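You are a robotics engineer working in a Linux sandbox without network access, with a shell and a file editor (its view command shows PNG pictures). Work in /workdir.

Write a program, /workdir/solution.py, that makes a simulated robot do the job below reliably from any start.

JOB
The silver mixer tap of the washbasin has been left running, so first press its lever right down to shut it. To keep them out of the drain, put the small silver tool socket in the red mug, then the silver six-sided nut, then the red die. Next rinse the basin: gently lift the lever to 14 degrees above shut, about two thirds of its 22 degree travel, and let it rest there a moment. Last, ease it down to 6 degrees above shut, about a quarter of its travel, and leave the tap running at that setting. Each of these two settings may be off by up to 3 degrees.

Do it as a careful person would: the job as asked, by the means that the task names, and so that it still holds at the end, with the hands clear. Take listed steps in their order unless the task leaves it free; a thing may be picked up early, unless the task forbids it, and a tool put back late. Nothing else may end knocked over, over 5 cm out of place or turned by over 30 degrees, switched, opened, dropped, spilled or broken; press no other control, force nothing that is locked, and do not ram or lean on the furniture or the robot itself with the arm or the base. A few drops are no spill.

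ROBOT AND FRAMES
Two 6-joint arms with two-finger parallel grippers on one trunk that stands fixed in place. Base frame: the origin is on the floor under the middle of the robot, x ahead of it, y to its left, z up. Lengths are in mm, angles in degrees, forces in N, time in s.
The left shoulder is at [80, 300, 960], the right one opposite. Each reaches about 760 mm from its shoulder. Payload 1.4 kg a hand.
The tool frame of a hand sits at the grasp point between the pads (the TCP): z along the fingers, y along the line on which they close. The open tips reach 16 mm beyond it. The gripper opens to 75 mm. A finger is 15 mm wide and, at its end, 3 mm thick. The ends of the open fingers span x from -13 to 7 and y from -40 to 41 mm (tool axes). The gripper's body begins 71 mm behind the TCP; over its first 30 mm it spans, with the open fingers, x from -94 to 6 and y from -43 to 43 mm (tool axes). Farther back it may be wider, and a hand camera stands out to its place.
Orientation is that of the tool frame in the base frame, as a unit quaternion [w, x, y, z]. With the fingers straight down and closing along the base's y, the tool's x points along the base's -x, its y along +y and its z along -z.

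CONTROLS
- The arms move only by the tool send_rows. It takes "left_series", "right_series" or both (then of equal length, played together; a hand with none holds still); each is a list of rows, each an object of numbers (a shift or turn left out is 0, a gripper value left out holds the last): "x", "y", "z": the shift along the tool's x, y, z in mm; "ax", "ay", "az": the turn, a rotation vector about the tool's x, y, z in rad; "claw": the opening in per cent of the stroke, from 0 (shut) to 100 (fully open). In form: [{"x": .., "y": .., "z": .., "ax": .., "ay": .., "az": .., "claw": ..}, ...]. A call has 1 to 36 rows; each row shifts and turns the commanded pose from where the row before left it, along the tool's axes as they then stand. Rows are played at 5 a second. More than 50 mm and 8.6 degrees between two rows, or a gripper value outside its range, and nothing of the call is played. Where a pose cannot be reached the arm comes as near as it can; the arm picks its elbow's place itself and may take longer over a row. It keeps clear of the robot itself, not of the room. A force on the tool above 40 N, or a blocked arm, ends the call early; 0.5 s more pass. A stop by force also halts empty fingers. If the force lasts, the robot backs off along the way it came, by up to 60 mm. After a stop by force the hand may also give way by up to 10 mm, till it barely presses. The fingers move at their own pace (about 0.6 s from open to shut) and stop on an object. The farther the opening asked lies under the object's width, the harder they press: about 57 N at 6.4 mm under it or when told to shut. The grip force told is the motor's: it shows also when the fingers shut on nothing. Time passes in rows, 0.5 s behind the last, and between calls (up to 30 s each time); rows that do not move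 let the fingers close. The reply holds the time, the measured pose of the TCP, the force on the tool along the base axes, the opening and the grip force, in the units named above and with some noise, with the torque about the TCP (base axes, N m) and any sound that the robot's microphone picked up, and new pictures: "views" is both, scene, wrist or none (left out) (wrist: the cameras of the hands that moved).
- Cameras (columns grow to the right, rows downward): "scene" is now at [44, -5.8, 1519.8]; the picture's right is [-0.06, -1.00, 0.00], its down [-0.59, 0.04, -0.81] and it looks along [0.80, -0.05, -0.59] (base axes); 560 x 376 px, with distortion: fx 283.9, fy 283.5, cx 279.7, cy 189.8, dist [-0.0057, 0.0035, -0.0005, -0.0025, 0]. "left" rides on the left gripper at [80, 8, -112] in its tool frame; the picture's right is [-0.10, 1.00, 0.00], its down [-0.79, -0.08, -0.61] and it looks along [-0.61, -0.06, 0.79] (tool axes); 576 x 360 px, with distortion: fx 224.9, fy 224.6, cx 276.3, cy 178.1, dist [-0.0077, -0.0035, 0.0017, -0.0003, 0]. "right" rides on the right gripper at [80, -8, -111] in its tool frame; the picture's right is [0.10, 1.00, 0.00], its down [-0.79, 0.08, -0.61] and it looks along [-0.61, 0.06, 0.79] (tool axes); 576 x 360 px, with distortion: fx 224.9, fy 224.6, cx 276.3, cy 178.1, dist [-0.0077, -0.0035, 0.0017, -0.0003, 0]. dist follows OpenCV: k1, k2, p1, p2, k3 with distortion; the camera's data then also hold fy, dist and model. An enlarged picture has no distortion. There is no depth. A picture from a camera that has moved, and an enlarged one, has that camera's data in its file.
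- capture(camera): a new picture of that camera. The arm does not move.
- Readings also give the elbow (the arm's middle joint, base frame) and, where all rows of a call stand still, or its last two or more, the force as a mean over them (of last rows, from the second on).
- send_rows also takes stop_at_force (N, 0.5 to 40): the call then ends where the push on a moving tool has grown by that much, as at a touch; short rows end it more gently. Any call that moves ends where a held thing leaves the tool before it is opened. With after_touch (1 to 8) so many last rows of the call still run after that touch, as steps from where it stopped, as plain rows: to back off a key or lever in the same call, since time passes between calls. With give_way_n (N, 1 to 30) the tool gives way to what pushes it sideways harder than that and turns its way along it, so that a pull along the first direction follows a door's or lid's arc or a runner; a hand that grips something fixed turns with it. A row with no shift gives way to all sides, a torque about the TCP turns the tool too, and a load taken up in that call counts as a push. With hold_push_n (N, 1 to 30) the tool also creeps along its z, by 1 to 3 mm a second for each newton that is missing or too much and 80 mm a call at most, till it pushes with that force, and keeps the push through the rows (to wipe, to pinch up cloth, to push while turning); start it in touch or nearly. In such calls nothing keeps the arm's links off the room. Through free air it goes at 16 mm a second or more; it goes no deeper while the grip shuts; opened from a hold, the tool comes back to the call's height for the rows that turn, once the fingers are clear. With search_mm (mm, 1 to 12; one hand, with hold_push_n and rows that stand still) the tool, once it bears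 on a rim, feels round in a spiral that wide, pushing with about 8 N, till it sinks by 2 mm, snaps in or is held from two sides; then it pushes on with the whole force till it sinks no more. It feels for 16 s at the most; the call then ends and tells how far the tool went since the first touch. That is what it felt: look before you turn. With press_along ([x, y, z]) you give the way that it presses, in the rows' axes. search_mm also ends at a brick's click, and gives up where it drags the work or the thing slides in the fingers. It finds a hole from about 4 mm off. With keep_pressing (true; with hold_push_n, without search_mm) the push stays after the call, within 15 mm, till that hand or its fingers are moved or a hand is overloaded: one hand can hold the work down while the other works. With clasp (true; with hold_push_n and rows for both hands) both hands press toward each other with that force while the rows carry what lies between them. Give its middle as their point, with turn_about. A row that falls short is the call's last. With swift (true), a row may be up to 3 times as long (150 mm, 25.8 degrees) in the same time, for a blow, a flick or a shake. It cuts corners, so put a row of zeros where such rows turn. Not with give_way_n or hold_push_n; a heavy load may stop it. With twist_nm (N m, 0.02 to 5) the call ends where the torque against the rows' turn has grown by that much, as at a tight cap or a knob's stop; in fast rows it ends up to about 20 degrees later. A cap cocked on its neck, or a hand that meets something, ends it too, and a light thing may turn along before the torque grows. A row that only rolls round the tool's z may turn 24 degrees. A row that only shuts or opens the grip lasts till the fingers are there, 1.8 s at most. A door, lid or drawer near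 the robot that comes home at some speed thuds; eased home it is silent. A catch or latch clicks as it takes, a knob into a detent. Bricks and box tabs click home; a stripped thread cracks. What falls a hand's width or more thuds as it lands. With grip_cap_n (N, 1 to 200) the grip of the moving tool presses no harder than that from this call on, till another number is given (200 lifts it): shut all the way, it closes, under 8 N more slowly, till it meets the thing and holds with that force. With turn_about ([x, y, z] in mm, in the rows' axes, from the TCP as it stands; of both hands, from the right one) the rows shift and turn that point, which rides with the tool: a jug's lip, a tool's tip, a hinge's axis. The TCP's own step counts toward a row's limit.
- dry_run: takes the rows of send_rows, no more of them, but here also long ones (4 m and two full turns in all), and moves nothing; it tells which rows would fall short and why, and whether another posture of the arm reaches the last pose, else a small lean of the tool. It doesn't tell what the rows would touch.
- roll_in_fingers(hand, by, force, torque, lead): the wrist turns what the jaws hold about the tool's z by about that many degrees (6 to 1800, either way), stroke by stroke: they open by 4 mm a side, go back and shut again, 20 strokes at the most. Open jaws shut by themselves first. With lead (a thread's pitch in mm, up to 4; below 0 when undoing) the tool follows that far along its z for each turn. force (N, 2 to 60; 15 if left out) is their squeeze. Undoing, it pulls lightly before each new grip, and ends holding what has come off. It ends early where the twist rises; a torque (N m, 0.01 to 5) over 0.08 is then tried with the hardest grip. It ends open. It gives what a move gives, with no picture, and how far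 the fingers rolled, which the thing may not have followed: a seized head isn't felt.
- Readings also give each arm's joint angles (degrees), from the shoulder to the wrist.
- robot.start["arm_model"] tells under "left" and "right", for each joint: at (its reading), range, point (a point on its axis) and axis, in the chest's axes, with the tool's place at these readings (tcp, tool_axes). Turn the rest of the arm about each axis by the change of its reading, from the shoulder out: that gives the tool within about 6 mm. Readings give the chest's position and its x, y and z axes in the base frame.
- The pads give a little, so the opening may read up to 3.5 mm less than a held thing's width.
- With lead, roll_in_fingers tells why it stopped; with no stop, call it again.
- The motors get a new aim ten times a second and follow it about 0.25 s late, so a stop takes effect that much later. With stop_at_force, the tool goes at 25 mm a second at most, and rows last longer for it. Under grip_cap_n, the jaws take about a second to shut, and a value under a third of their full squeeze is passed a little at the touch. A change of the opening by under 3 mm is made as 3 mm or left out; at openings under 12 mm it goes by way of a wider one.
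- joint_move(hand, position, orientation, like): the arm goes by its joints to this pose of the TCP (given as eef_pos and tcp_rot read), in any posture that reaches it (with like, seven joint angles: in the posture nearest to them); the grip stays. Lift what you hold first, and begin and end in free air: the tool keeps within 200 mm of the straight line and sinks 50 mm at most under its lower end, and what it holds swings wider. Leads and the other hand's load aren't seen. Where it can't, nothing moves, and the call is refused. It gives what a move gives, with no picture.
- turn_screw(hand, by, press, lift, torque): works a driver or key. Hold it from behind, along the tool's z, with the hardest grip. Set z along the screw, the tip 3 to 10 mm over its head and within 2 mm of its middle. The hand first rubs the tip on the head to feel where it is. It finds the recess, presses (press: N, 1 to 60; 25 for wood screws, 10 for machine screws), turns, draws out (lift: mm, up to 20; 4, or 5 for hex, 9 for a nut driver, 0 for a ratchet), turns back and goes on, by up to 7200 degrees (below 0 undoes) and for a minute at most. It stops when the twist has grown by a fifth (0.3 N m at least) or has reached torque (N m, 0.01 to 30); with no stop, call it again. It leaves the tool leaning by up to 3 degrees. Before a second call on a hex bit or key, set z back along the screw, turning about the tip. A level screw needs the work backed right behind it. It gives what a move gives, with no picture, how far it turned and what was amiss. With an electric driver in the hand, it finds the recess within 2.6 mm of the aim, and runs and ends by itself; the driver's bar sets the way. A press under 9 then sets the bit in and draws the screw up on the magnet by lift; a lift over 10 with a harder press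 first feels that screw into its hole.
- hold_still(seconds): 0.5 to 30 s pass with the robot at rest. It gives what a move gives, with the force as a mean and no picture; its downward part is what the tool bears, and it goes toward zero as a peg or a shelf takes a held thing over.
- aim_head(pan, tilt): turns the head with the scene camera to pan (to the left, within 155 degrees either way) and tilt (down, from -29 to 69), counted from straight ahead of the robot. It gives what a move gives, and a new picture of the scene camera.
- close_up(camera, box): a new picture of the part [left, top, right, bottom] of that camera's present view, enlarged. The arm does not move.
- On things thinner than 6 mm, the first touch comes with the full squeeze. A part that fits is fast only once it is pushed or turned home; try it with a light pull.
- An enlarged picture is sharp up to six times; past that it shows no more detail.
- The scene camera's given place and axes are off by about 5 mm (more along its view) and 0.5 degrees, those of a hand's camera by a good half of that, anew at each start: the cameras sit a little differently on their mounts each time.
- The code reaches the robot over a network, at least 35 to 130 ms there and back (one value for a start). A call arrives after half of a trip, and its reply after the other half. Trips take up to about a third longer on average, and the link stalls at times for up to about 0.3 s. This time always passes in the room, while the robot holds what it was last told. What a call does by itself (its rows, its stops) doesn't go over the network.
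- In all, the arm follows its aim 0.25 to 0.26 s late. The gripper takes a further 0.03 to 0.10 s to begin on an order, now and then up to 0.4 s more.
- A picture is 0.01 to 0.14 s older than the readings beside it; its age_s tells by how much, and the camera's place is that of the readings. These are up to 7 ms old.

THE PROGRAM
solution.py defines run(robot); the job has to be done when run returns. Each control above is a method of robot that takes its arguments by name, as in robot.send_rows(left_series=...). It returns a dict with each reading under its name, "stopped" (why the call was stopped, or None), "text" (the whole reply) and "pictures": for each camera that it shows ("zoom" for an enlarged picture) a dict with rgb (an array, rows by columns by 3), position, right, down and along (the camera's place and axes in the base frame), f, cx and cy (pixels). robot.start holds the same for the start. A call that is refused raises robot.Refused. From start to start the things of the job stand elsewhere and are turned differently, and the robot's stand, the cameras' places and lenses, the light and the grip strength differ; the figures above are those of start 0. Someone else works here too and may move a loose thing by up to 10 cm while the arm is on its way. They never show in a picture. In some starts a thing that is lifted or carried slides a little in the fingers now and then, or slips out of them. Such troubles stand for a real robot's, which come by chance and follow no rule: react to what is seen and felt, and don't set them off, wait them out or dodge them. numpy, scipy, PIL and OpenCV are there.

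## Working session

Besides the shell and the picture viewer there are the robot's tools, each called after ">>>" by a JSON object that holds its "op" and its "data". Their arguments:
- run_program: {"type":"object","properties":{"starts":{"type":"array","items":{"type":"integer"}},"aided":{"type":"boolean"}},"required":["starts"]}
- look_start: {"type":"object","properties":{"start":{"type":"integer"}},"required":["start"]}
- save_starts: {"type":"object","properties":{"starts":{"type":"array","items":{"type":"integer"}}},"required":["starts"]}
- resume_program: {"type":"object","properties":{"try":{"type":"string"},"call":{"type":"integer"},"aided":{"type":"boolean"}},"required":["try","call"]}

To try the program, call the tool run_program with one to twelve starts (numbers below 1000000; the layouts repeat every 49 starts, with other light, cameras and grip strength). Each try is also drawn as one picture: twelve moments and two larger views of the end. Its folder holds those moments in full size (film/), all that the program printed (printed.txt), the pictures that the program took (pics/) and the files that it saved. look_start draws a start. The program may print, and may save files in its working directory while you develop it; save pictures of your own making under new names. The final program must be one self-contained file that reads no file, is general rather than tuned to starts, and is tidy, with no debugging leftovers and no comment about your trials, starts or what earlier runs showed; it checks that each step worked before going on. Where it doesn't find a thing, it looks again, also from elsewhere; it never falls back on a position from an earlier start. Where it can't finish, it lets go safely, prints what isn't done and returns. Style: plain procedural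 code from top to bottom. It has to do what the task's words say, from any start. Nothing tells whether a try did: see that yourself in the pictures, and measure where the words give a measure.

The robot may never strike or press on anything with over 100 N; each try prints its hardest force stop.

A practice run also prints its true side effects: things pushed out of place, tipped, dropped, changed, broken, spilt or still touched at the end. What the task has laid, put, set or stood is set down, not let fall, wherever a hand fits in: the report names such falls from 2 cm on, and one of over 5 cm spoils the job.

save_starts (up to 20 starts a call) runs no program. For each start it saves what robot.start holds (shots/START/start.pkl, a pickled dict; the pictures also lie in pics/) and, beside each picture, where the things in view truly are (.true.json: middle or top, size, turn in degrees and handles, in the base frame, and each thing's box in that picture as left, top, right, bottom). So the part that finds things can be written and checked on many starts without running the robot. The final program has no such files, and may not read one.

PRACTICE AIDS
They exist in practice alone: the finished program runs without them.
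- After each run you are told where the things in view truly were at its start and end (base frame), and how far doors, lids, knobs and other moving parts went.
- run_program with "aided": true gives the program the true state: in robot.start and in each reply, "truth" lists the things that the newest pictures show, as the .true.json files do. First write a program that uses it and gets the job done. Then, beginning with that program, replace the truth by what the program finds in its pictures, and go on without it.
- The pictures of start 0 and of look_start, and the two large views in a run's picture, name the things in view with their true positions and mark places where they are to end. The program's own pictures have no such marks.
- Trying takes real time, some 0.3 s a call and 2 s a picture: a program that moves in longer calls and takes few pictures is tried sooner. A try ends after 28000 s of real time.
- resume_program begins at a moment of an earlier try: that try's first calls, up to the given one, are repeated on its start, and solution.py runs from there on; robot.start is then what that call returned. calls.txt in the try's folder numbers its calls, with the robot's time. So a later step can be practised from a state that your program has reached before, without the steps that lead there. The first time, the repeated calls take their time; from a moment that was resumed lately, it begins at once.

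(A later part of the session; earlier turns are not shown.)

View /workdir/dev/t.png

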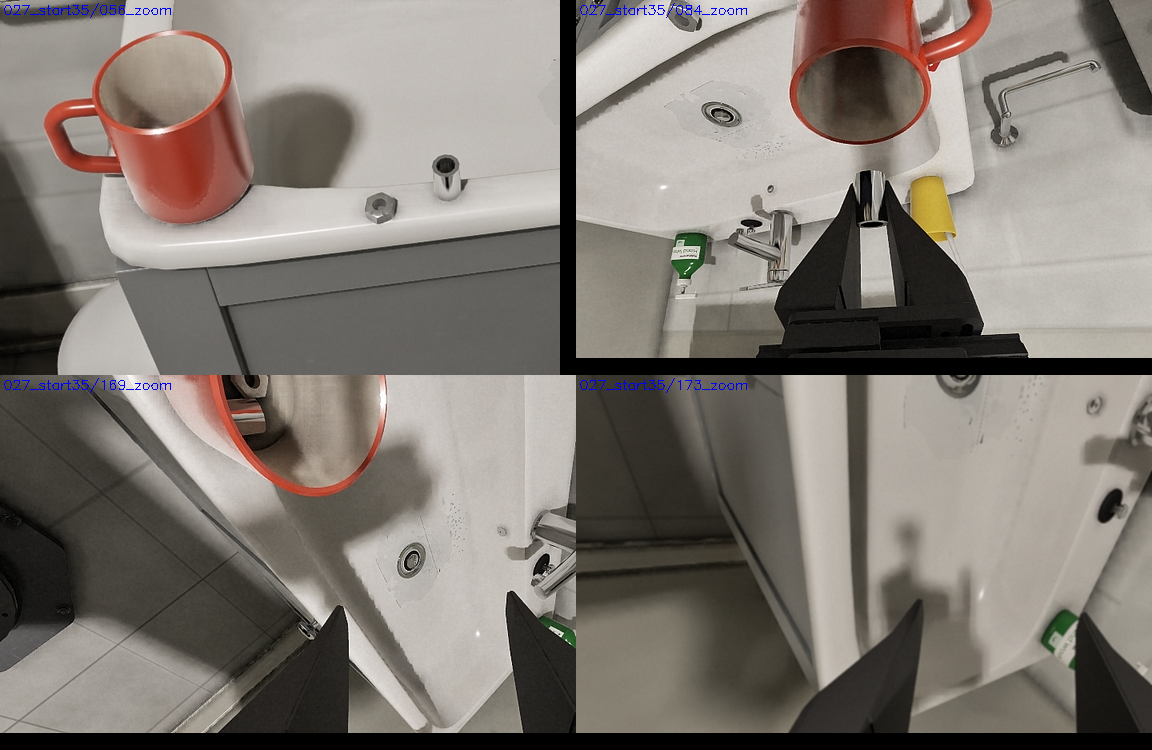

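```bash
cd /workdir && wc -l src/* && cat src/a0_head.py src/a_geom.py src/b_shapes.py src/c_fit.py
```

```text
   46 src/a0_head.py
  108 src/a_geom.py
   67 src/b_shapes.py
  127 src/c_fit.py
  128 src/d_arm.py
  311 src/e_look.py
  139 src/f_lever.py
  217 src/g_things.py
   38 src/h_run.py
 1181 total
"""Shut the tap, put the socket, the nut and the die in the mug, then rinse the basin.

Everything is found by fitting the outline of its shape to the edges in a picture. The head's
camera gives the layout; the camera on the hand guides each grasp and measures the lever.
Lengths are in mm and angles in degrees.
"""
from itertools import product

import cv2
import numpy as np
from scipy.spatial.transform import Rotation

UP = np.array([0.0, 0.0, 1.0])

# The washbasin, measured from under the hinge of its tap's lever.
RIM = 850.0
TAP_HEIGHT, TAP_AXIS = 135.0, np.array([7.5, 0.0, 0.0])
BASIN_BACK, BASIN_FRONT, BASIN_SIDE = -72.0, 392.0, 399.0
BOWL_MIDDLE, BOWL_HALF, BOWL_DEPTH = 194.0, np.array([155.0, 365.0]), 137.0

LEVER_HIGH, LEVER_LOW = 14.0, 6.0
RINSING = ("rinse the basin", "leave the tap running low")
FORK_OPENING, GRASP_OPENING = 46.0, 34.0
CARRY_HEIGHT = RIM + 140
CLEARLY, FAINTLY = 0.53, 0.42    # shares of a thing's outline that lie on edges

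# Ways in which each thing can rest: height of its middle, how far it is tipped over, the turn
# after which it looks the same (0 if round), and the direction across which it is best gripped.
RESTS = {"socket": [(13, 0, 0, 0), (8.5, 90, 180, 90)],
         "nut": [(4, 0, 60, 0), (8.2, 90, 180, 0)],
         "die": [(8, 0, 90, 0)],
         "mug": [(95, 0, 0, 0)]}
RED = ("die", "mug")

# Cross-sections of a finger in the tool frame: z, least x, thickness. Greatest x is 6.5.
FINGER = np.array([[16, -5, 3], [-6, -27, 7], [-26, -44, 13], [-41, -64, 20], [-53, -96, 25], [-60, -96, 28]])
WRIST, LONGEST_STRETCH = np.array([-44.0, 0.0, -240.0]), 512.0
JOINT_LAG = np.array([0.2, 0.8, 0.0, 0.5, 0.35, 0.25, 0.3])

now = {}      # the latest readings
aim = {}      # each arm's commanded joint angles
lens = {}     # each camera's whole view; that of a hand in its tool frame
mount = {}    # how far each hand's camera sits from where it is said to be
room = {}     # the poses last seen by the head's camera


# ---------------------------------------------------------------- geometry

def unit(v):
    return np.asarray(v, float) / np.linalg.norm(v)


def turn(vector):
    """Rotation matrix of a rotation vector in degrees."""
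    return cv2.Rodrigues(np.radians(np.asarray(vector, float)))[0]


def turn_of(R):
    """Rotation vector, in degrees, of a rotation matrix."""
    return Rotation.from_matrix(R).as_rotvec(degrees=True)


def heading(v):
    return np.degrees(np.arctan2(v[1], v[0]))


def wrap(angle, period=360.0):
    return (angle + period / 2) % period - period / 2


def frame(pose):
    """Axes of a pose, which is [x, y, z, lean about x, lean about y, yaw, setting]."""
    return turn([pose[3], pose[4], 0]) @ turn([0, 0, pose[5]])


def project(pic, points):
    """Pixels of base-frame points."""
    d = np.asarray(points, float) - pic["position"]
    depth = np.maximum(d @ pic["along"], 1.0)
    return np.stack([pic["cx"] + pic["f"] * (d @ pic["right"]) / depth,
                     pic["cy"] + pic["f"] * (d @ pic["down"]) / depth], -1)


def ray(pic, u, v):
    """Line of sight through a pixel, scaled to unit depth."""
    return pic["along"] + (pic["right"] * (u - pic["cx"]) + pic["down"] * (v - pic["cy"])) / pic["f"]


def in_view(pic, pixels, margin=0):
    h, w = pic["rgb"].shape[:2]
    return np.all((pixels >= margin) & (pixels <= np.array([w, h]) - 1 - margin), -1)


# ---------------------------------------------------------------- outlines
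# An outline is an array of short 3D strokes, as seen from the point eye. A stroke counts by
# its length in the picture, so a faint edge is drawn shorter and a hidden one with no length.

def strokes(points, weight=1.0):
    middle, half = (points[1:] + points[:-1]) / 2, (points[1:] - points[:-1]) / 2 * weight
    return np.stack([middle - half, middle + half], 1)


def line(a, b, n, weight=1.0):
    return strokes(a + np.outer(np.arange(n + 1) / n, np.subtract(b, a)), weight)


def arc(radius, z, start=0.0, end=2 * np.pi, n=16, weight=1.0):
    a = start + (end - start) * np.arange(n + 1) / n
    return strokes(np.stack([radius * np.cos(a), radius * np.sin(a), 0 * a + z], 1), weight)


def tube(eye, radius, z0, z1, foot, top, n=8):
    """A cylinder along z; foot and top are the weights of its two rings."""
    facing = np.arctan2(eye[1], eye[0])
    half = np.arccos(min(1.0, radius / max(np.hypot(eye[0], eye[1]), 1e-6)))
    parts = []
    for a in (facing - half, facing + half):
        x, y = radius * np.cos(a), radius * np.sin(a)
        parts.append(line([x, y, z0], [x, y, z1], n, float(half > 0)))
    for z, weight, end_seen in ((z0, foot, eye[2] < z0), (z1, top, eye[2] > z1)):
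        if weight:
            parts.append(arc(radius, z, facing - half, facing + half, n, weight))
            parts.append(arc(radius, z, facing + half, facing - half + 2 * np.pi, n, weight * end_seen))
    return np.concatenate(parts)


def prism(eye, sides, apothem, half_height, crease, trim, n):
    """A regular prism along z with a face toward x; crease is the weight of its inner edges."""
    angles = 2 * np.pi * (np.arange(sides) + 0.5) / sides
    a = np.c_[np.cos(angles), np.sin(angles)] * apothem / np.cos(np.pi / sides)
    b = np.roll(a, -1, 0)
    seen = (eye[0] - a[:, 0]) * (b - a)[:, 1] - (eye[1] - a[:, 1]) * (b - a)[:, 0] > 0
    edges = []
    for i in range(sides):
        edges += [([*a[i], z], [*b[i], z], int(seen[i]) + int(eye[2] / z > 1)) for z in (-half_height, half_height)]
        edges.append(([*a[i], -half_height], [*a[i], half_height], int(seen[i]) + int(seen[i - 1])))
    ends = np.array([e[:2] for e in edges])
    weight = np.array([(0.0, 1.0, crease)[e[2]] for e in edges])
    step = (ends[:, 1] - ends[:, 0]) * (1 - 2 * trim) / n
    middle = ends.mean(1)[:, None] + step[:, None] * (np.arange(n) - (n - 1) / 2)[:, None]
    half = (step * weight[:, None] / 2)[:, None]
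    return np.stack([middle - half, middle + half], 2).reshape(-1, 2, 3)


def screened(outline, eye, a, b, radius):
    """The outline without the strokes that a rod from a to b hides."""
    middle = outline.mean(1)
    sight, rod = middle - eye, b - a
    across = sight - np.outer(sight @ rod / (rod @ rod), rod)
    t = np.minimum(across @ (a - eye) / np.maximum((across * across).sum(1), 1e-9), 1.0)
    nearest = eye + sight * t[:, None] - a
    s = nearest @ rod / (rod @ rod)
    hidden = (np.linalg.norm(nearest - np.outer(s, rod), axis=1) < radius) & (s > 0) & (s < 1)
    return np.where(hidden[:, None, None], middle[:, None], outline)


def lever_shape(eye):
    """The cap and blade of the shut lever, from its hinge; x points along the blade."""
    below = float((eye - [91, 0, 30]) @ [-0.2, 0, 1] < 0)
    above = float((eye - [91, 0, 35]) @ [-0.1, 0, 1] > 0)
    parts = [tube(eye - TAP_AXIS, 22, -7, 12, 1, 0) + TAP_AXIS,
             line([91.1, -8.9, 27.9], [91.1, 8.9, 27.9], 5), line([91.2, -8.9, 34.1], [91.2, 8.9, 34.1], 5, 0.6)]
    for side in (-1, 1):
        near = float(side * eye[1] > 9.4)
        parts += [line([29.5, side * 9.3, 16.2], [87.5, side * 9.2, 28.2], 10, max(near, below)),
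                  line([19.5, side * 9.6, 23.4], [86.5, side * 9.8, 31.8], 10, max(near, above)),
                  line([91.1, side * 8.9, 27.9], [91.2, side * 8.9, 34.1], 2)]
    return np.concatenate(parts)


def tap_shape(eye, lever_angle):
    """The whole tap, from the lever's hinge; x points along the spout."""
    root, slope, lift = -41.9 * UP, turn([0, 97.3, 0]), turn([0, -lever_angle, 0])
    lever, eye = lever_shape(eye @ lift) @ lift.T, eye - TAP_AXIS
    facing = np.arctan2(eye[1], eye[0])
    body = np.concatenate([tube(eye, 22.1, -126, -9, 0, 0, 16), tube(eye, 27.8, -TAP_HEIGHT, -131, 1, 0),
                           arc(20.5, -7.4, facing - 1.2, facing + 1.2, 10)])
    spout = tube((eye - root) @ slope, 12.6, 22, 116, 0, 1, 12) @ slope.T + root
    return np.concatenate([screened(body, eye, root, root + 116 * slope[:, 2], 14) + TAP_AXIS,
                           screened(spout, eye, -TAP_HEIGHT * UP, 0 * UP, 22) + TAP_AXIS, lever])


def basin_shape(eye, _):
    """The basin's top, from the foot of the tap."""
    return np.concatenate([line([BASIN_BACK, -380, 0], [BASIN_BACK, 380, 0], 60),
                           line([BASIN_FRONT, -350, 0], [BASIN_FRONT, 350, 0], 60),
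                           line([-50, -BASIN_SIDE, 0], [350, -BASIN_SIDE, 0], 40),
                           line([-50, BASIN_SIDE, 0], [350, BASIN_SIDE, 0], 40)])


def socket_shape(eye, tipped):
    R = turn([0, tipped, 0])
    eye = eye @ R
    return np.concatenate([tube(eye, 8.45, -13.1, 13.1, 0.6, 1), arc(5.85, 13.1 * np.sign(eye[2]))]) @ R.T


def nut_shape(eye, tipped):
    R = turn([0, tipped, 0])
    eye = eye @ R
    return np.concatenate([prism(eye, 6, 8.4, 3.8, 0.5, 0.1, 2), arc(4.4, 4 * np.sign(eye[2]))]) @ R.T


def die_shape(eye, _):
    return prism(eye, 4, 7.1, 7.1, 0, 0.18, 4)


def mug_shape(eye, _):
    """The mug, from the middle of its mouth."""
    facing = np.arctan2(eye[1], eye[0])
    return np.concatenate([tube(eye, 39, -92, -0.5, 0.5, 0, 14), arc(36.4, -1, n=32),
                           arc(39, -0.5, facing + 1.4, facing + 2 * np.pi - 1.4)])


def fingertips_shape(eye, opening):
    """The ends of the fingers in the tool frame, as the hand's camera sees them."""
    parts = []
    for side in (-1, 1):
        inner, outer = side * (opening / 2 - 0.5), side * (opening / 2 + 2)
        parts += [line([3, inner, 18], [-20, inner, -4], 8), line([6.5, inner, 15.5], [6.5, outer, 15.5], 3),
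                  line([6.5, outer, 16.5], [6.5, outer + side * 3.7, -4], 8)]
    return np.concatenate(parts)


# ---------------------------------------------------------------- fitting outlines to pictures

def edge_field(pic, red):
    """Edge strength (0 to 1) and doubled edge direction at each pixel, as two channels."""
    if ("edges", red) not in pic:
        image = cv2.GaussianBlur(np.log(pic["rgb"].astype(np.float32) + 25), (0, 0), 1.0)
        grey = image.mean(2)
        layers = [grey * 0.3, image[..., 0] - image[..., 1]] if red else [grey]
        gx = np.array([cv2.Sobel(a, cv2.CV_32F, 1, 0) for a in layers]) / 8
        gy = np.array([cv2.Sobel(a, cv2.CV_32F, 0, 1) for a in layers]) / 8
        xx, yy, xy = (gx * gx).sum(0), (gy * gy).sum(0), (gx * gy).sum(0)
        floor = 12 * np.median(xx + yy) + (4e-4 if red else 3e-5)
        scale = cv2.dilate(xx + yy, np.ones((3, 3), np.uint8)) + np.float32(floor)
        field = np.dstack([(xx - yy) / scale, 2 * xy / scale])
        if "hidden" in pic:
            field[pic["hidden"]] = 0
        pic["edges", red] = field
        pic["coarse edges", red] = cv2.GaussianBlur(field, (0, 0), 1.4)[::2, ::2].copy()
    return pic["edges", red]


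def outline_in(pic, shape, pose):
    R = frame(pose)
    return shape((pic["position"] - pose[:3]) @ R, pose[6]) @ R.T + pose[:3]


def drawn(pic, outline):
    """Middles, normals and weights of an outline's strokes in a picture."""
    ends = project(pic, outline)
    middle, along = ends.mean(1), ends[:, 1] - ends[:, 0]
    length = np.linalg.norm(along, axis=1)
    normal = np.c_[along[:, 1], -along[:, 0]] / np.maximum(length, 1e-9)[:, None]
    ahead = ((outline - pic["position"]) @ pic["along"]).min(1) > 20
    return middle, normal, np.minimum(length, 20) * ahead


def doubled(normal):
    return np.c_[normal[:, 0] ** 2 - normal[:, 1] ** 2, 2 * normal[:, 0] * normal[:, 1]]


def edge_profiles(pic, red, middle, normal, offsets):
    """How well an edge runs along each stroke, at offsets across it."""
    at = (middle[:, None] + normal[:, None] * offsets[:, None]).astype(np.float32)
    values = cv2.remap(edge_field(pic, red), at[..., 0], at[..., 1], cv2.INTER_LINEAR)
    return np.einsum("sok,sk->so", values, doubled(normal))


def uncovered(pic, pixels):
    seen = in_view(pic, pixels, 1)
    if "hidden" in pic:
        u, v = np.round(pixels[seen]).astype(int).T
        seen[seen] = ~pic["hidden"][v, u]
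    return seen


def agreement(pic, shape, pose, red=False):
    """Share of an outline that lies on edges; one that is hidden or mostly out of view counts for less."""
    middle, normal, weight = drawn(pic, outline_in(pic, shape, pose))
    seen = weight * in_view(pic, middle, 1)
    on_edge = edge_profiles(pic, red, middle, normal, np.array([-0.7, 0.0, 0.7])).max(1)
    return float(seen @ on_edge / max(seen.sum(), 0.6 * weight.sum(), 1e-9))


def fit(pic, shape, pose, expected, doubt, red=False, spreads=(3, 2, 2, 1.5, 1.5, 1, 1, 1)):
    """Pull a pose onto the edges within about spreads pixels, held to the expected one by doubt."""
    pose, stiffness = np.array(pose, float), np.diag(1 / np.square(doubt))
    for spread in spreads:
        R = frame(pose)
        eye = (pic["position"] - pose[:3]) @ R
        local, reset = shape(eye, pose[6]), shape(eye, pose[6] + 0.02)
        middle, normal, weight = drawn(pic, local @ R.T + pose[:3])
        offsets = np.linspace(-3 * spread, 3 * spread, 19)
        near = np.maximum(edge_profiles(pic, red, middle, normal, offsets), 0) ** 2
        near *= np.exp(-0.5 * (offsets / spread) ** 2) * spread / 3
        total = near.sum(1)
        offset = near @ offsets / np.maximum(total, 1e-9)
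        weight *= uncovered(pic, middle) * total / (total + 0.3) / (20 * (spread ** 2 + offset ** 2))
        nudged = [local @ frame(other).T + other[:3] for other in pose + 0.02 * np.eye(7)[:6]]
        nudged.append(reset @ R.T + pose[:3])
        J = ((project(pic, nudged).mean(2) - middle) * normal).sum(2).T / 0.02
        pose += np.linalg.solve(stiffness + J.T @ (J * weight[:, None]),
                                stiffness @ (expected - pose) + 1.3 * J.T @ (offset * weight))
    return pose


def matches(pic, shape, guess, within, red=False, count=1):
    """The best (score, pose) pairs found by sliding a guess across the view by up to within mm."""
    edge_field(pic, red)
    middle, normal, weight = drawn(pic, outline_in(pic, shape, guess))
    anchor, depth = project(pic, guess[:3]), (guess[:3] - pic["position"]) @ pic["along"]
    cells = np.round((middle - anchor) / 2).astype(int)
    keep = (weight > 0) & (np.abs(cells).max(1) < 300)
    if not keep.any() or depth < 30:
        return []
    low, high = np.minimum(cells[keep].min(0), 0), np.maximum(cells[keep].max(0), 0)
    template = np.zeros((high[1] - low[1] + 1, high[0] - low[0] + 1, 2), np.float32)
    np.add.at(template, tuple((cells[keep] - low).T[::-1]), (doubled(normal) * weight[:, None])[keep])
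    padded = cv2.copyMakeBorder(pic["coarse edges", red], -low[1], high[1], -low[0], high[0], cv2.BORDER_CONSTANT)
    scores = cv2.matchTemplate(padded, template, cv2.TM_CCORR) / weight[keep].sum()
    v, u = 2 * np.indices(scores.shape)
    scores[np.hypot(u - anchor[0], v - anchor[1]) > within * pic["f"] / depth] = 0
    found = []
    for _ in range(count):
        best = np.unravel_index(scores.argmax(), scores.shape)
        if scores[best] > 0:
            found.append((scores[best], np.r_[pic["position"] + depth * ray(pic, u[best], v[best]), guess[3:]]))
        scores[np.hypot(u - u[best], v - v[best]) < 12 * pic["f"] / depth] = 0
    return found


def locate(pic, shape, guesses, within, expected, doubt, red=False, keep=4):
    """The best (pose, score) that the guesses lead to; a pose far from the expected one scores less."""
    found = sorted((m for guess in guesses for m in matches(pic, shape, guess, within, red)), key=lambda m: -m[0])
    best = expected, 0.0
    for pose in [pose for _, pose in found[:keep]] + [guesses[0]]:
        pose = fit(pic, shape, pose, np.r_[expected[:5], pose[5:]], doubt, red)
        score = agreement(pic, shape, pose, red) - 0.05 * (np.linalg.norm((pose - expected)[:3]) / within) ** 4
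        if score > best[1]:
            best = pose, score
    return best


def scattered(pose, doubt, count):
    """Guesses spread about a pose."""
    return [pose] + list(pose + np.random.default_rng(0).normal(size=(count, 7)) * doubt)
```

```bash
cd /workdir && cat src/d_arm.py src/e_look.py
```

```text
# ---------------------------------------------------------------- moving the arms

def tool_axes(direction, tilt, roll=0.0):
    """Fingers swung from straight down by tilt, toward the heading direction."""
    return turn([0, 0, direction]) @ turn([0, -tilt, 0]) @ np.diag([-1.0, 1.0, -1.0]) @ turn([0, 0, roll])


def tool_pose(hand):
    return np.array(now[hand + "_eef_pos"]), Rotation.from_quat(np.roll(now[hand + "_tcp_rot"], -1)).as_matrix()


def from_shoulder(hand, point):
    return point[:3] - np.add(now["arm_model"][hand]["point"][0], now["chest position"])


def stretch(hand, p, R):
    """How far the wrist is from the arm's second joint with the tool at this pose."""
    wrist, joint = from_shoulder(hand, p + R @ WRIST), np.subtract(*now["arm_model"][hand]["point"][1::-1])
    return np.hypot(np.hypot(*wrist[:2]) - np.hypot(*joint[:2]), wrist[2] - joint[2])


def chain(hand, joints):
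    """The tool's position and axes at these joint angles, and its motion per degree of each."""
    model = now["arm_model"][hand]
    R, shift, axes, points = np.eye(3), np.zeros(3), [], []
    for axis, point, change in zip(np.array(model["axis"]), np.array(model["point"]), joints - model["at"]):
        axes.append(R @ axis)
        points.append(R @ point + shift)
        R = R @ turn(axis * change)
        shift = points[-1] - R @ point
    p = R @ model["tcp"] + shift
    motion = np.vstack([np.radians(np.cross(axes, p - points).T), np.transpose(axes)])
    return p + np.round(now["chest position"]), R @ np.transpose(model["tool_axes"]), motion


def solve_arm(hand, p, R, least_bend=28.0):
    """Joint angles for a pose and by how much they miss it; short of reach the tool leans."""
    low, high = np.transpose(now["arm_model"][hand]["range"]) * 1.0
    low, high = np.minimum(low + 3, (low + high) / 2), np.maximum(high - 3, (low + high) / 2)
    low[3] = least_bend
    joints, weights = np.clip(aim[hand], low, high), np.array([1, 1, 1, 0.7, 0.7, 0.7])
    for _ in range(60):
        at, axes, motion = chain(hand, joints)
        miss, J = np.r_[p - at, turn_of(R @ axes.T)] * weights, motion * weights[:, None]
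        for _ in range(2):
            step = np.linalg.solve(J.T @ J + 0.01 * np.eye(7), J.T @ miss)
            J = J * ~((joints <= low) & (step < 0) | (joints >= high) & (step > 0))
        joints = np.clip(joints + step / max(1.0, np.abs(step).max() / 12), low, high)
        if np.abs(step).max() < 0.02:
            break
    return joints, np.linalg.norm(miss)


def drive(robot, hand, joints, pace, opening=None):
    """Move by the joints at pace mm a row; tells whether the whole move was played."""
    start = aim[hand]

    def poses(n):
        return [chain(hand, start + (joints - start) * i / n)[:2] for i in range(n + 1)]

    def steps(path):
        return [np.r_[(p1 - p0) @ R0, np.radians(turn_of(R0.T @ R1))] for (p0, R0), (p1, R1) in zip(path, path[1:])]

    longest = max(max(np.linalg.norm(s[:3]) / pace, np.linalg.norm(s[3:]) / 0.12) for s in steps(poses(10)))
    count = int(10 * longest) + 1
    rows = [dict(zip(("x", "y", "z", "ax", "ay", "az"), s.tolist())) for s in steps(poses(count))]
    if opening is not None:
        rows[0]["claw"] = min(100.0, opening / 0.75)
    rows.append({})
    for first in range(0, len(rows), 36):
        try:
            now.update(robot.send_rows(**{hand + "_series": rows[first:first + 36]}))
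        except robot.Refused:
            return False
        if now["stopped"]:
            aim[hand] = np.array(now[hand + "_joint angles"])
            return False
        aim[hand] = start + (joints - start) * min((first + 36) / count, 1)
    return True


def go(robot, hand, p, R, pace=40.0, opening=None):
    """Move the tool to a pose, leading each joint by as much as its friction holds it back."""
    joints = solve_arm(hand, p, R)[0]
    lead = JOINT_LAG * np.clip((joints - now[hand + "_joint angles"]) / 0.4, -1, 1)
    return drive(robot, hand, joints + lead, pace, opening)


def go_to_height(robot, hand, height, pace=25.0, over=None, R=None):
    """Go straight up or down, over a point and with the tool's axes R, or as the tool stands."""
    p, axes = tool_pose(hand)
    over, R = p if over is None else over, axes if R is None else R
    levels = np.linspace(p[2], height, int(abs(height - p[2]) / 70) + 2)[1:]
    return all(go(robot, hand, np.r_[over[:2], level], R, pace) for level in levels)


def grip(robot, hand, opening):
    rows = [{"claw": min(100.0, opening / 0.75)}] + [{}] * (5 if opening == 0 else 2)
    now.update(robot.send_rows(**{hand + "_series": rows}))


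def park(robot, hand):
    """Fold the arm, with the hand high and out of the head's view of the basin."""
    facing = wrap(room["tap"][5] - 180) if "tap" in room else 0.0
    direction = min(facing - 12, 0.0) if hand == "right" else max(facing + 12, 0.0)
    place = turn([0, 0, direction]) @ [290, 0, 0] - from_shoulder(hand, np.zeros(3))
    return go(robot, hand, np.r_[place[:2], RIM + 160], tool_axes(direction, 60))


def finger_corners(opening, side, z):
    """Corners of a finger's cross-sections at the heights z, in the tool frame."""
    back, thick = (np.interp(-z, -FINGER[:, 0], FINGER[:, k]) for k in (1, 2))
    return np.concatenate([np.c_[x + 0 * z, side * (opening / 2 + y) + 0 * z, z]
                           for x in (back, back / 2, 6.5) for y in (0, thick)])


def hand_points(opening):
    """Points on the fingers, the gripper, the wrist and the camera, in the tool frame."""
    def block(xs, ys, zs):
        return np.stack(np.meshgrid(xs, ys, zs), -1).reshape(-1, 3)

    return np.concatenate([finger_corners(opening, side, np.linspace(16, -60, 20)) for side in (-1, 1)]
                          + [block(np.linspace(-96, 7, 6), np.linspace(-48, 48, 7), [-60, -80, -100]),
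                             block([-80, -44, -8], [-36, 0, 36], [-130, -160, -200, -240]),
                             block([20, 45], [-12, 12], [-120, -160]),
                             block([65, 105], [-26, 0, 26], [-100, -145])])


# ---------------------------------------------------------------- looking

def in_tool_frame(pic, hand):
    p, R = tool_pose(hand)
    return {**pic, "position": (pic["position"] - p) @ R, **{k: pic[k] @ R for k in ("right", "down", "along")}}


def turn_head(robot, pan, tilt):
    now.update(robot.aim_head(pan=float(pan), tilt=float(tilt)))
    lens["scene"] = now["pictures"]["scene"]


def enlarged(robot, camera, point, zoom):
    """An enlarged picture about a point, given in the frame of lens[camera]."""
    size = np.array(lens[camera]["rgb"].shape[1::-1])
    box = np.ceil(size / zoom)
    corner = np.clip(np.round(project(lens[camera], point) - box / 2), 0, size - box)
    return dict(robot.close_up(camera=camera, box=[int(v) for v in (*corner, *(corner + box))])["pictures"]["zoom"])


def hand_view(robot, hand, point, zoom):
    """The hand's picture about a base-frame point, with the fingers marked as hiding it."""
    p, R = tool_pose(hand)
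    pic = enlarged(robot, hand, (point - p) @ R + mount[hand], zoom)
    pic["position"] = pic["position"] - R @ mount[hand]
    hidden = np.zeros(pic["rgb"].shape[:2], np.uint8)
    for side in (-1, 1):
        for z in zip(FINGER[:, 0], FINGER[1:, 0]):
            corners = p + finger_corners(now[hand + "_gripper_width"], side, np.array(z)) @ R.T
            cv2.fillConvexPoly(hidden, cv2.convexHull(project(pic, corners).astype(np.int32)), 1)
    margin = 2 * int(pic["f"] * 0.012) + 5
    pic["hidden"] = cv2.dilate(hidden, cv2.getStructuringElement(cv2.MORPH_ELLIPSE, (margin, margin))) > 0
    return pic


def check_mount(robot, hand):
    """See from the open fingertips how far the hand's camera sits from its stated place."""
    pic = in_tool_frame(enlarged(robot, hand, np.array([0.0, 0.0, 8.0]), 2.8), hand)
    pic["rgb"] = np.maximum(pic["rgb"], int(1.5 * np.percentile(pic["rgb"], 8)) + 12)
    expected = np.r_[np.zeros(6), now[hand + "_gripper_width"]]
    guesses = [expected + np.r_[pic["along"] * depth, np.zeros(4)] for depth in range(-12, 13, 4)]
    pose, score = locate(pic, fingertips_shape, guesses, 10, expected, [3, 3, 3, 0.01, 0.01, 0.01, 0.2])
    mount[hand] = pose[:3] if score > 0.55 else np.zeros(3)


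def top_view(pic):
    """The picture redrawn as if the plane of the rim were seen from far above."""
    far, scale, size = 1e5, 4.0, 400
    middle = pic["position"] + 600 * unit(pic["along"] * [1, 1, 0])
    view = {"position": np.r_[middle[:2], RIM + far], "right": np.array([0.0, -1.0, 0.0]),
            "down": np.array([-1.0, 0.0, 0.0]), "along": -UP, "f": far / scale, "cx": size / 2, "cy": size / 2}
    v, u = np.indices((size, size))
    at = project(pic, view["position"] + far * ray(view, u[..., None], v[..., None])).astype(np.float32)
    view["rgb"] = cv2.remap(pic["rgb"], at[..., 0], at[..., 1], cv2.INTER_CUBIC, borderMode=cv2.BORDER_REPLICATE)
    view["hidden"] = ~in_view(pic, at, 1)
    return view


def likely_taps(pic):
    """Where a tap may stand, by the outlines of basin and tap in a wide picture; best first."""
    view, ranked = top_view(pic), []
    guesses = [np.r_[view["position"][:2], RIM, 0, 0, heading(-pic["along"]) + a, 0] for a in range(-60, 61, 2)]
    basins = sorted((m for guess in guesses for m in matches(view, basin_shape, guess, 800)), key=lambda m: -m[0])
    for _, basin in basins[:16]:
        basin = fit(view, basin_shape, basin, basin, [999, 999, 1, 0.01, 0.01, 5, 1], spreads=(2, 1.5, 1))
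        guess = basin + [0, 0, TAP_HEIGHT, 0, 0, 0, 15]
        score = locate(pic, tap_shape, [guess], 50, guess, [20, 20, 3, 0.1, 0.1, 1, 5])[1]
        ranked.append((score + agreement(view, basin_shape, basin), guess))
    taps = []
    for _, guess in sorted(ranked, key=lambda r: -r[0]):
        if all(np.linalg.norm(guess[:2] - other[:2]) > 60 for other in taps):
            taps.append(guess)
    return taps[:3]


def tap_from_head(robot, expected):
    """The tap's pose and lever angle in a close-up from the head, or None."""
    pic = enlarged(robot, "scene", expected[:3] + frame(expected) @ [30, 0, -45], 5)
    guesses = [np.r_[expected[:6], angle] for angle in range(0, 23, 3)]
    pose, score = locate(pic, tap_shape, guesses, 70, expected, [40, 40, 3, 0.3, 0.3, 1.5, 8])
    return pose if score > 0.3 else None


def find_tap(robot):
    """Find the basin by its tap and turn the head to it."""
    for pan in (-15, -50, 20, -85, 55):
        turn_head(robot, pan, 43)
        for guess in likely_taps(lens["scene"]):
            room["tap"] = guess
            turn_head(robot, heading(guess[:3] + frame(guess) @ [220, -100, 0]), 43)
            park(robot, "right")
            park(robot, "left")
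            pose = tap_from_head(robot, guess)
            if pose is not None:
                room["tap"] = pose
                return True
    return False


def on_basin(point):
    """A base-frame point's place from the foot of the tap: forward, to the right, up."""
    return (point - room["tap"][:3]) @ turn([0, 0, room["tap"][5]]) + TAP_HEIGHT * UP


def basin_point(forward, right, up=0.0):
    return room["tap"][:3] + turn([0, 0, room["tap"][5]]) @ [forward, right, up - TAP_HEIGHT]


def surface(points, margin=0.0):
    """The height of the basin under points, its walls moved out by margin; 0 beside it."""
    forward, right, _ = on_basin(points).T
    outward = (np.abs(np.stack([forward - BOWL_MIDDLE, right], -1) / (BOWL_HALF - margin)) ** 5.5).sum(-1)
    height = RIM - BOWL_DEPTH * np.maximum(1 - outward ** (4 / 5.5), 0) ** 0.25
    within = (forward > BASIN_BACK) & (forward < BASIN_FRONT + margin) & (np.abs(right) < BASIN_SIDE + margin)
    return np.where(within, height, 0.0)


def resting_places(pic, point, height):
    """Where on the line of sight through point a thing may rest: on the rim, or in the bowl."""
    sight = point - pic["position"]
    levels = RIM + height - np.arange(0, BOWL_DEPTH + 2)
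    along = pic["position"] + np.outer((levels - pic["position"][2]) / sight[2], sight)
    places = [along[0]] if surface(along[0], 15) == RIM else []
    landed = (surface(along) + height >= levels) & (levels < RIM + height - 0.7 * BOWL_DEPTH)
    if height < 30 and 0 < surface(along[0], -12) < RIM and landed.any():
        places.append(along[landed.argmax()])
    return places


def shape_of(name):
    return {"socket": socket_shape, "nut": nut_shape, "die": die_shape, "mug": mug_shape}[name]


def rest_of(name, pose):
    return min(RESTS[name], key=lambda rest: abs(rest[1] - pose[6]))


def colour_fits(pic, name, pose):
    """Whether the picture is red there for a red thing, and not red for a silver one."""
    wall = 39 * unit((pic["position"] - pose[:3]) * [1, 1, 0]) - 25 * UP if name == "mug" else 0
    u, v = project(pic, pose[:3] + wall)
    size = int(8 * pic["f"] / np.linalg.norm(pose[:3] - pic["position"])) + 1
    patch = cv2.getRectSubPix(pic["rgb"], (size, size), (float(u), float(v))).astype(float)
    return (np.median((patch[..., 0] - patch[..., 1]) / (patch[..., 0] + patch[..., 1] + 10)) > 0.22) == (name in RED)


def slope_at(place):
    """The lean about x and y of the surface under a place."""
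    if place[2] > RIM:
        return np.zeros(2)
    ahead, behind, left, right = surface(place + [[4, 0, 0], [-4, 0, 0], [0, 4, 0], [0, -4, 0]])
    return np.clip(np.degrees(np.arctan([(left - right) / 8, (behind - ahead) / 8])), -25, 25)


def past_mug(eye, point):
    """By how much the line of sight to a point passes the mug."""
    if "mug" not in room:
        return np.inf
    along = np.linspace(eye, point, 200) - room["mug"][:3]
    return np.maximum(np.hypot(along[:, 0], along[:, 1]) - 39, along[:, 2]).min()


def stands_out(pic, outline):
    """How much more the picture differs from its surround within an outline than beside it."""
    middle, _, weight = drawn(pic, outline)
    outside = np.ones(pic["rgb"].shape[:2], np.uint8)
    cv2.fillConvexPoly(outside, cv2.convexHull(np.round(middle[weight > 0]).astype(np.int32)), 0)
    away = cv2.distanceTransform(outside, cv2.DIST_L2, 3) * np.linalg.norm(outline[0, 0] - pic["position"]) / pic["f"]
    within, beside = (np.log(pic["rgb"][part] + 25.0) for part in (away == 0, (away > 2) & (away < 7)))
    surround = np.percentile(beside, 60, 0)
    shares = [np.minimum(np.abs(part - surround).max(1) / 0.25, 1).mean() for part in (within, beside)]
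    return shares[0] - shares[1]


def likeness(pic, name, pose):
    """How surely the thing is at this pose; odd poses and places that were found empty score less."""
    outline = outline_in(pic, shape_of(name), pose)
    score = agreement(pic, shape_of(name), pose, name in RED)
    if score < FAINTLY or not colour_fits(pic, name, pose):
        return 0.0
    if name != "mug" and (not uncovered(pic, drawn(pic, outline)[0]).all() or past_mug(pic["position"], pose[:3]) < 3):
        return 0.0
    if name not in RED:
        score -= 0.4 * max(0.55 - stands_out(pic, outline), 0) + 0.08 * (name == "nut" and pose[6] > 45)
    missed = sum(np.linalg.norm(pose[:3] - place) < 15 for place in room["empty places"])
    return score - 0.03 * (pose[2] < RIM) - 0.1 * missed


def sightings(pic, name, spot):
    """(score, pose) pairs for what looks like this thing in a picture of a spot."""
    shape, red, found = shape_of(name), name in RED, []
    for height, tipped, period, _ in RESTS[name]:
        guesses = [np.r_[spot + height * UP, 0, 0, yaw, tipped] for yaw in range(0, max(period, 1), 15)]
        likely = sorted((m for guess in guesses for m in matches(pic, shape, guess, 400, red, 6)), key=lambda m: -m[0])
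        tried = []
        for _, pose in likely:
            if len(tried) == 5 or any(np.linalg.norm(pose[:3] - other) < 8 for other in tried):
                continue
            places = resting_places(pic, pose[:3], height)
            if places and colour_fits(pic, name, pose):
                tried.append(pose[:3])
                for place in places:
                    guess = np.r_[place, slope_at(place), pose[5:]]
                    fitted = fit(pic, shape, guess, guess, [30, 30, 1, 0.2, 0.2, 20, 0.01], red)
                    found.append((likeness(pic, name, fitted), fitted))
    return found


def note_best(name, seen, eye, taken):
    """Note in room the best sighting that is not part of a thing in taken; gives its score."""
    room.pop(name, None)
    for score, pose in sorted(seen, key=lambda s: -s[0]):
        apart = [np.linalg.norm(np.cross(room[other][:3] - pose[:3], unit(pose[:3] - eye))) for other in taken]
        if score > FAINTLY and min(apart, default=np.inf) > 15:
            room[name] = pose
            return score
    return 0.0


def survey(robot, names):
    """Look over the basin from the head, front rim first, until these things are clearly seen; gives their scores."""
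    spots = [(340, -290, 0), (350, -90, 0), (350, 130, 0), (200, -330, 0), (260, 330, 0)]
    spots += [(170, right, -BOWL_DEPTH) for right in (0, -220, 220)]
    for name in RESTS:
        room.pop(name, None)
    seen = {name: [] for name in names}
    for spot in spots:
        spot = basin_point(*spot)
        pic, scores = enlarged(robot, "scene", spot, 4.5), {}
        for name in names:
            seen[name] += sightings(pic, name, spot)
            taken = [other for other in scores if other != "mug" and scores[other] > CLEARLY]
            scores[name] = note_best(name, seen[name], pic["position"], taken)
        if min(scores.values()) > CLEARLY:
            break
    return scores


def search_by_hand(robot, name, score):
    """Look down from the hands on the rim and on the near side of the bowl, which hides from the head."""
    spots = [(275, right, -BOWL_DEPTH) for right in (0, -190, 190)] + [(360, right, 0) for right in (-100, -280, 100)]
    for spot in spots[3:] if name == "mug" else spots:
        spot = basin_point(*spot)
        hand = min(aim, key=lambda hand: np.linalg.norm(from_shoulder(hand, spot)))
        R = tool_axes(heading(from_shoulder(hand, spot)), 40, 80)
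        go(robot, hand, np.r_[spot[:2], CARRY_HEIGHT + 30], R, opening=75)
        pic = hand_view(robot, hand, spot, 2.2 if spot[2] < RIM else 1.5)
        park(robot, hand)
        for better, pose in sightings(pic, name, spot):
            if better > max(score, FAINTLY):
                score, room[name] = better, pose
        if score > CLEARLY:
            break
    return score


def thing_from_hand(robot, hand, name, expected, within):
    """A thing's pose as the hand's camera has it, near the expected one, or None."""
    p, R = tool_pose(hand)
    middle, size = (expected[:3] - 25 * UP, 70) if name == "mug" else (expected[:3], 20)
    distance = np.linalg.norm(p + R @ lens[hand]["position"] - middle)
    pic = hand_view(robot, hand, middle, np.clip(0.8 * distance / (within + size), 1.1, 3))
    sight, period = unit(expected[:3] - pic["position"]), rest_of(name, expected)[2]
    guesses = [expected + np.r_[sight * depth * within, 0, 0, yaw, 0]
               for depth in (0, -0.3, 0.3, -0.6, 0.6) for yaw in ((0, -12, 12) if period else (0,))]
    doubt = [min(within / 2, 18)] * 3 + [2.5, 2.5, 10, 0.01]
    resting = np.r_[expected[:3], room[name][3:5], expected[5:]]
    pose, score = locate(pic, shape_of(name), guesses, within, resting, doubt, name in RED, keep=6)
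    return pose if score > (FAINTLY if within > 30 else 0.33) and colour_fits(pic, name, pose) else None


def angle_by_gap(pic, tap):
    """The lever's angle from the width of the black gap under its cap, if that shows clearly."""
    R = frame(tap)
    around = np.radians(heading((pic["position"] - tap[:3]) @ R) + np.arange(-45, 46, 3))
    ring = np.c_[np.cos(around), np.sin(around), 0 * around]
    light = cv2.GaussianBlur((pic["rgb"].mean(2).astype(np.float32) / 100) ** 2.2, (0, 0), 0.7)

    def brightening(edge):
        at = project(pic, (edge[:, None] + np.arange(-1.5, 1.55, 0.1)[:, None] * UP) @ R.T + tap[:3])
        values = cv2.remap(light, at.astype(np.float32), None, cv2.INTER_CUBIC)
        return (values[:, 4:] - values[:, :-4]) * uncovered(pic, at[:, 15])[:, None]

    below = np.maximum(-brightening(20.5 * ring - 7.7 * UP + TAP_AXIS), 0)
    angles = tap[6] + np.arange(-3, 3.05, 0.1)
    above = [np.maximum(brightening((22 * ring - 6.75 * UP + TAP_AXIS) @ turn([0, angle, 0])), 0) for angle in angles]
    contrast = np.sqrt(below * above).mean(1).max(1)
    return angles[contrast.argmax()] if tap[6] > 3 and contrast.max() > 0.14 else tap[6]


def tap_from_hand(robot, hand, expected, doubt, count):
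    """The tap's pose and lever angle as the hand's camera has them, or None."""
    pic = hand_view(robot, hand, expected[:3] + frame(expected) @ [45, 0, -35], 1.8)
    loose = 1.5 * np.array(doubt)
    pose, score = locate(pic, tap_shape, scattered(expected, doubt, count), 3.5 * doubt[0] + 4, expected, loose, keep=6)
    for _ in range(4):
        # Reflections in the chrome can pass for a tap at another distance or angle.
        sight = np.r_[pose[:3] - pic["position"], 0, 0, 0, 0]
        guesses = [pose + sight * share for share in np.linspace(-0.12, 0.12, 7)]
        guesses.append(max((np.r_[pose[:6], angle] for angle in np.arange(0, 22.1, 0.5)),
                           key=lambda guess: agreement(pic, tap_shape, guess)))
        fits = [fit(pic, tap_shape, guess, guess, [8, 8, 8, 3, 3, 3, 2], spreads=(5, 4, 3, 3, 2, 2, 1.5, 1, 1))
                for guess in guesses]
        scores = [agreement(pic, tap_shape, other) for other in fits]
        if max(scores) < score + 0.01:
            break
        pose, score = fits[np.argmax(scores)], max(scores)
    pose[6] = np.clip((pose[6] + angle_by_gap(pic, pose)) / 2, 0, 22)
    return fit(pic, tap_shape, pose, pose, np.r_[loose[:6], 0.01]) if score > 0.35 else None
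```

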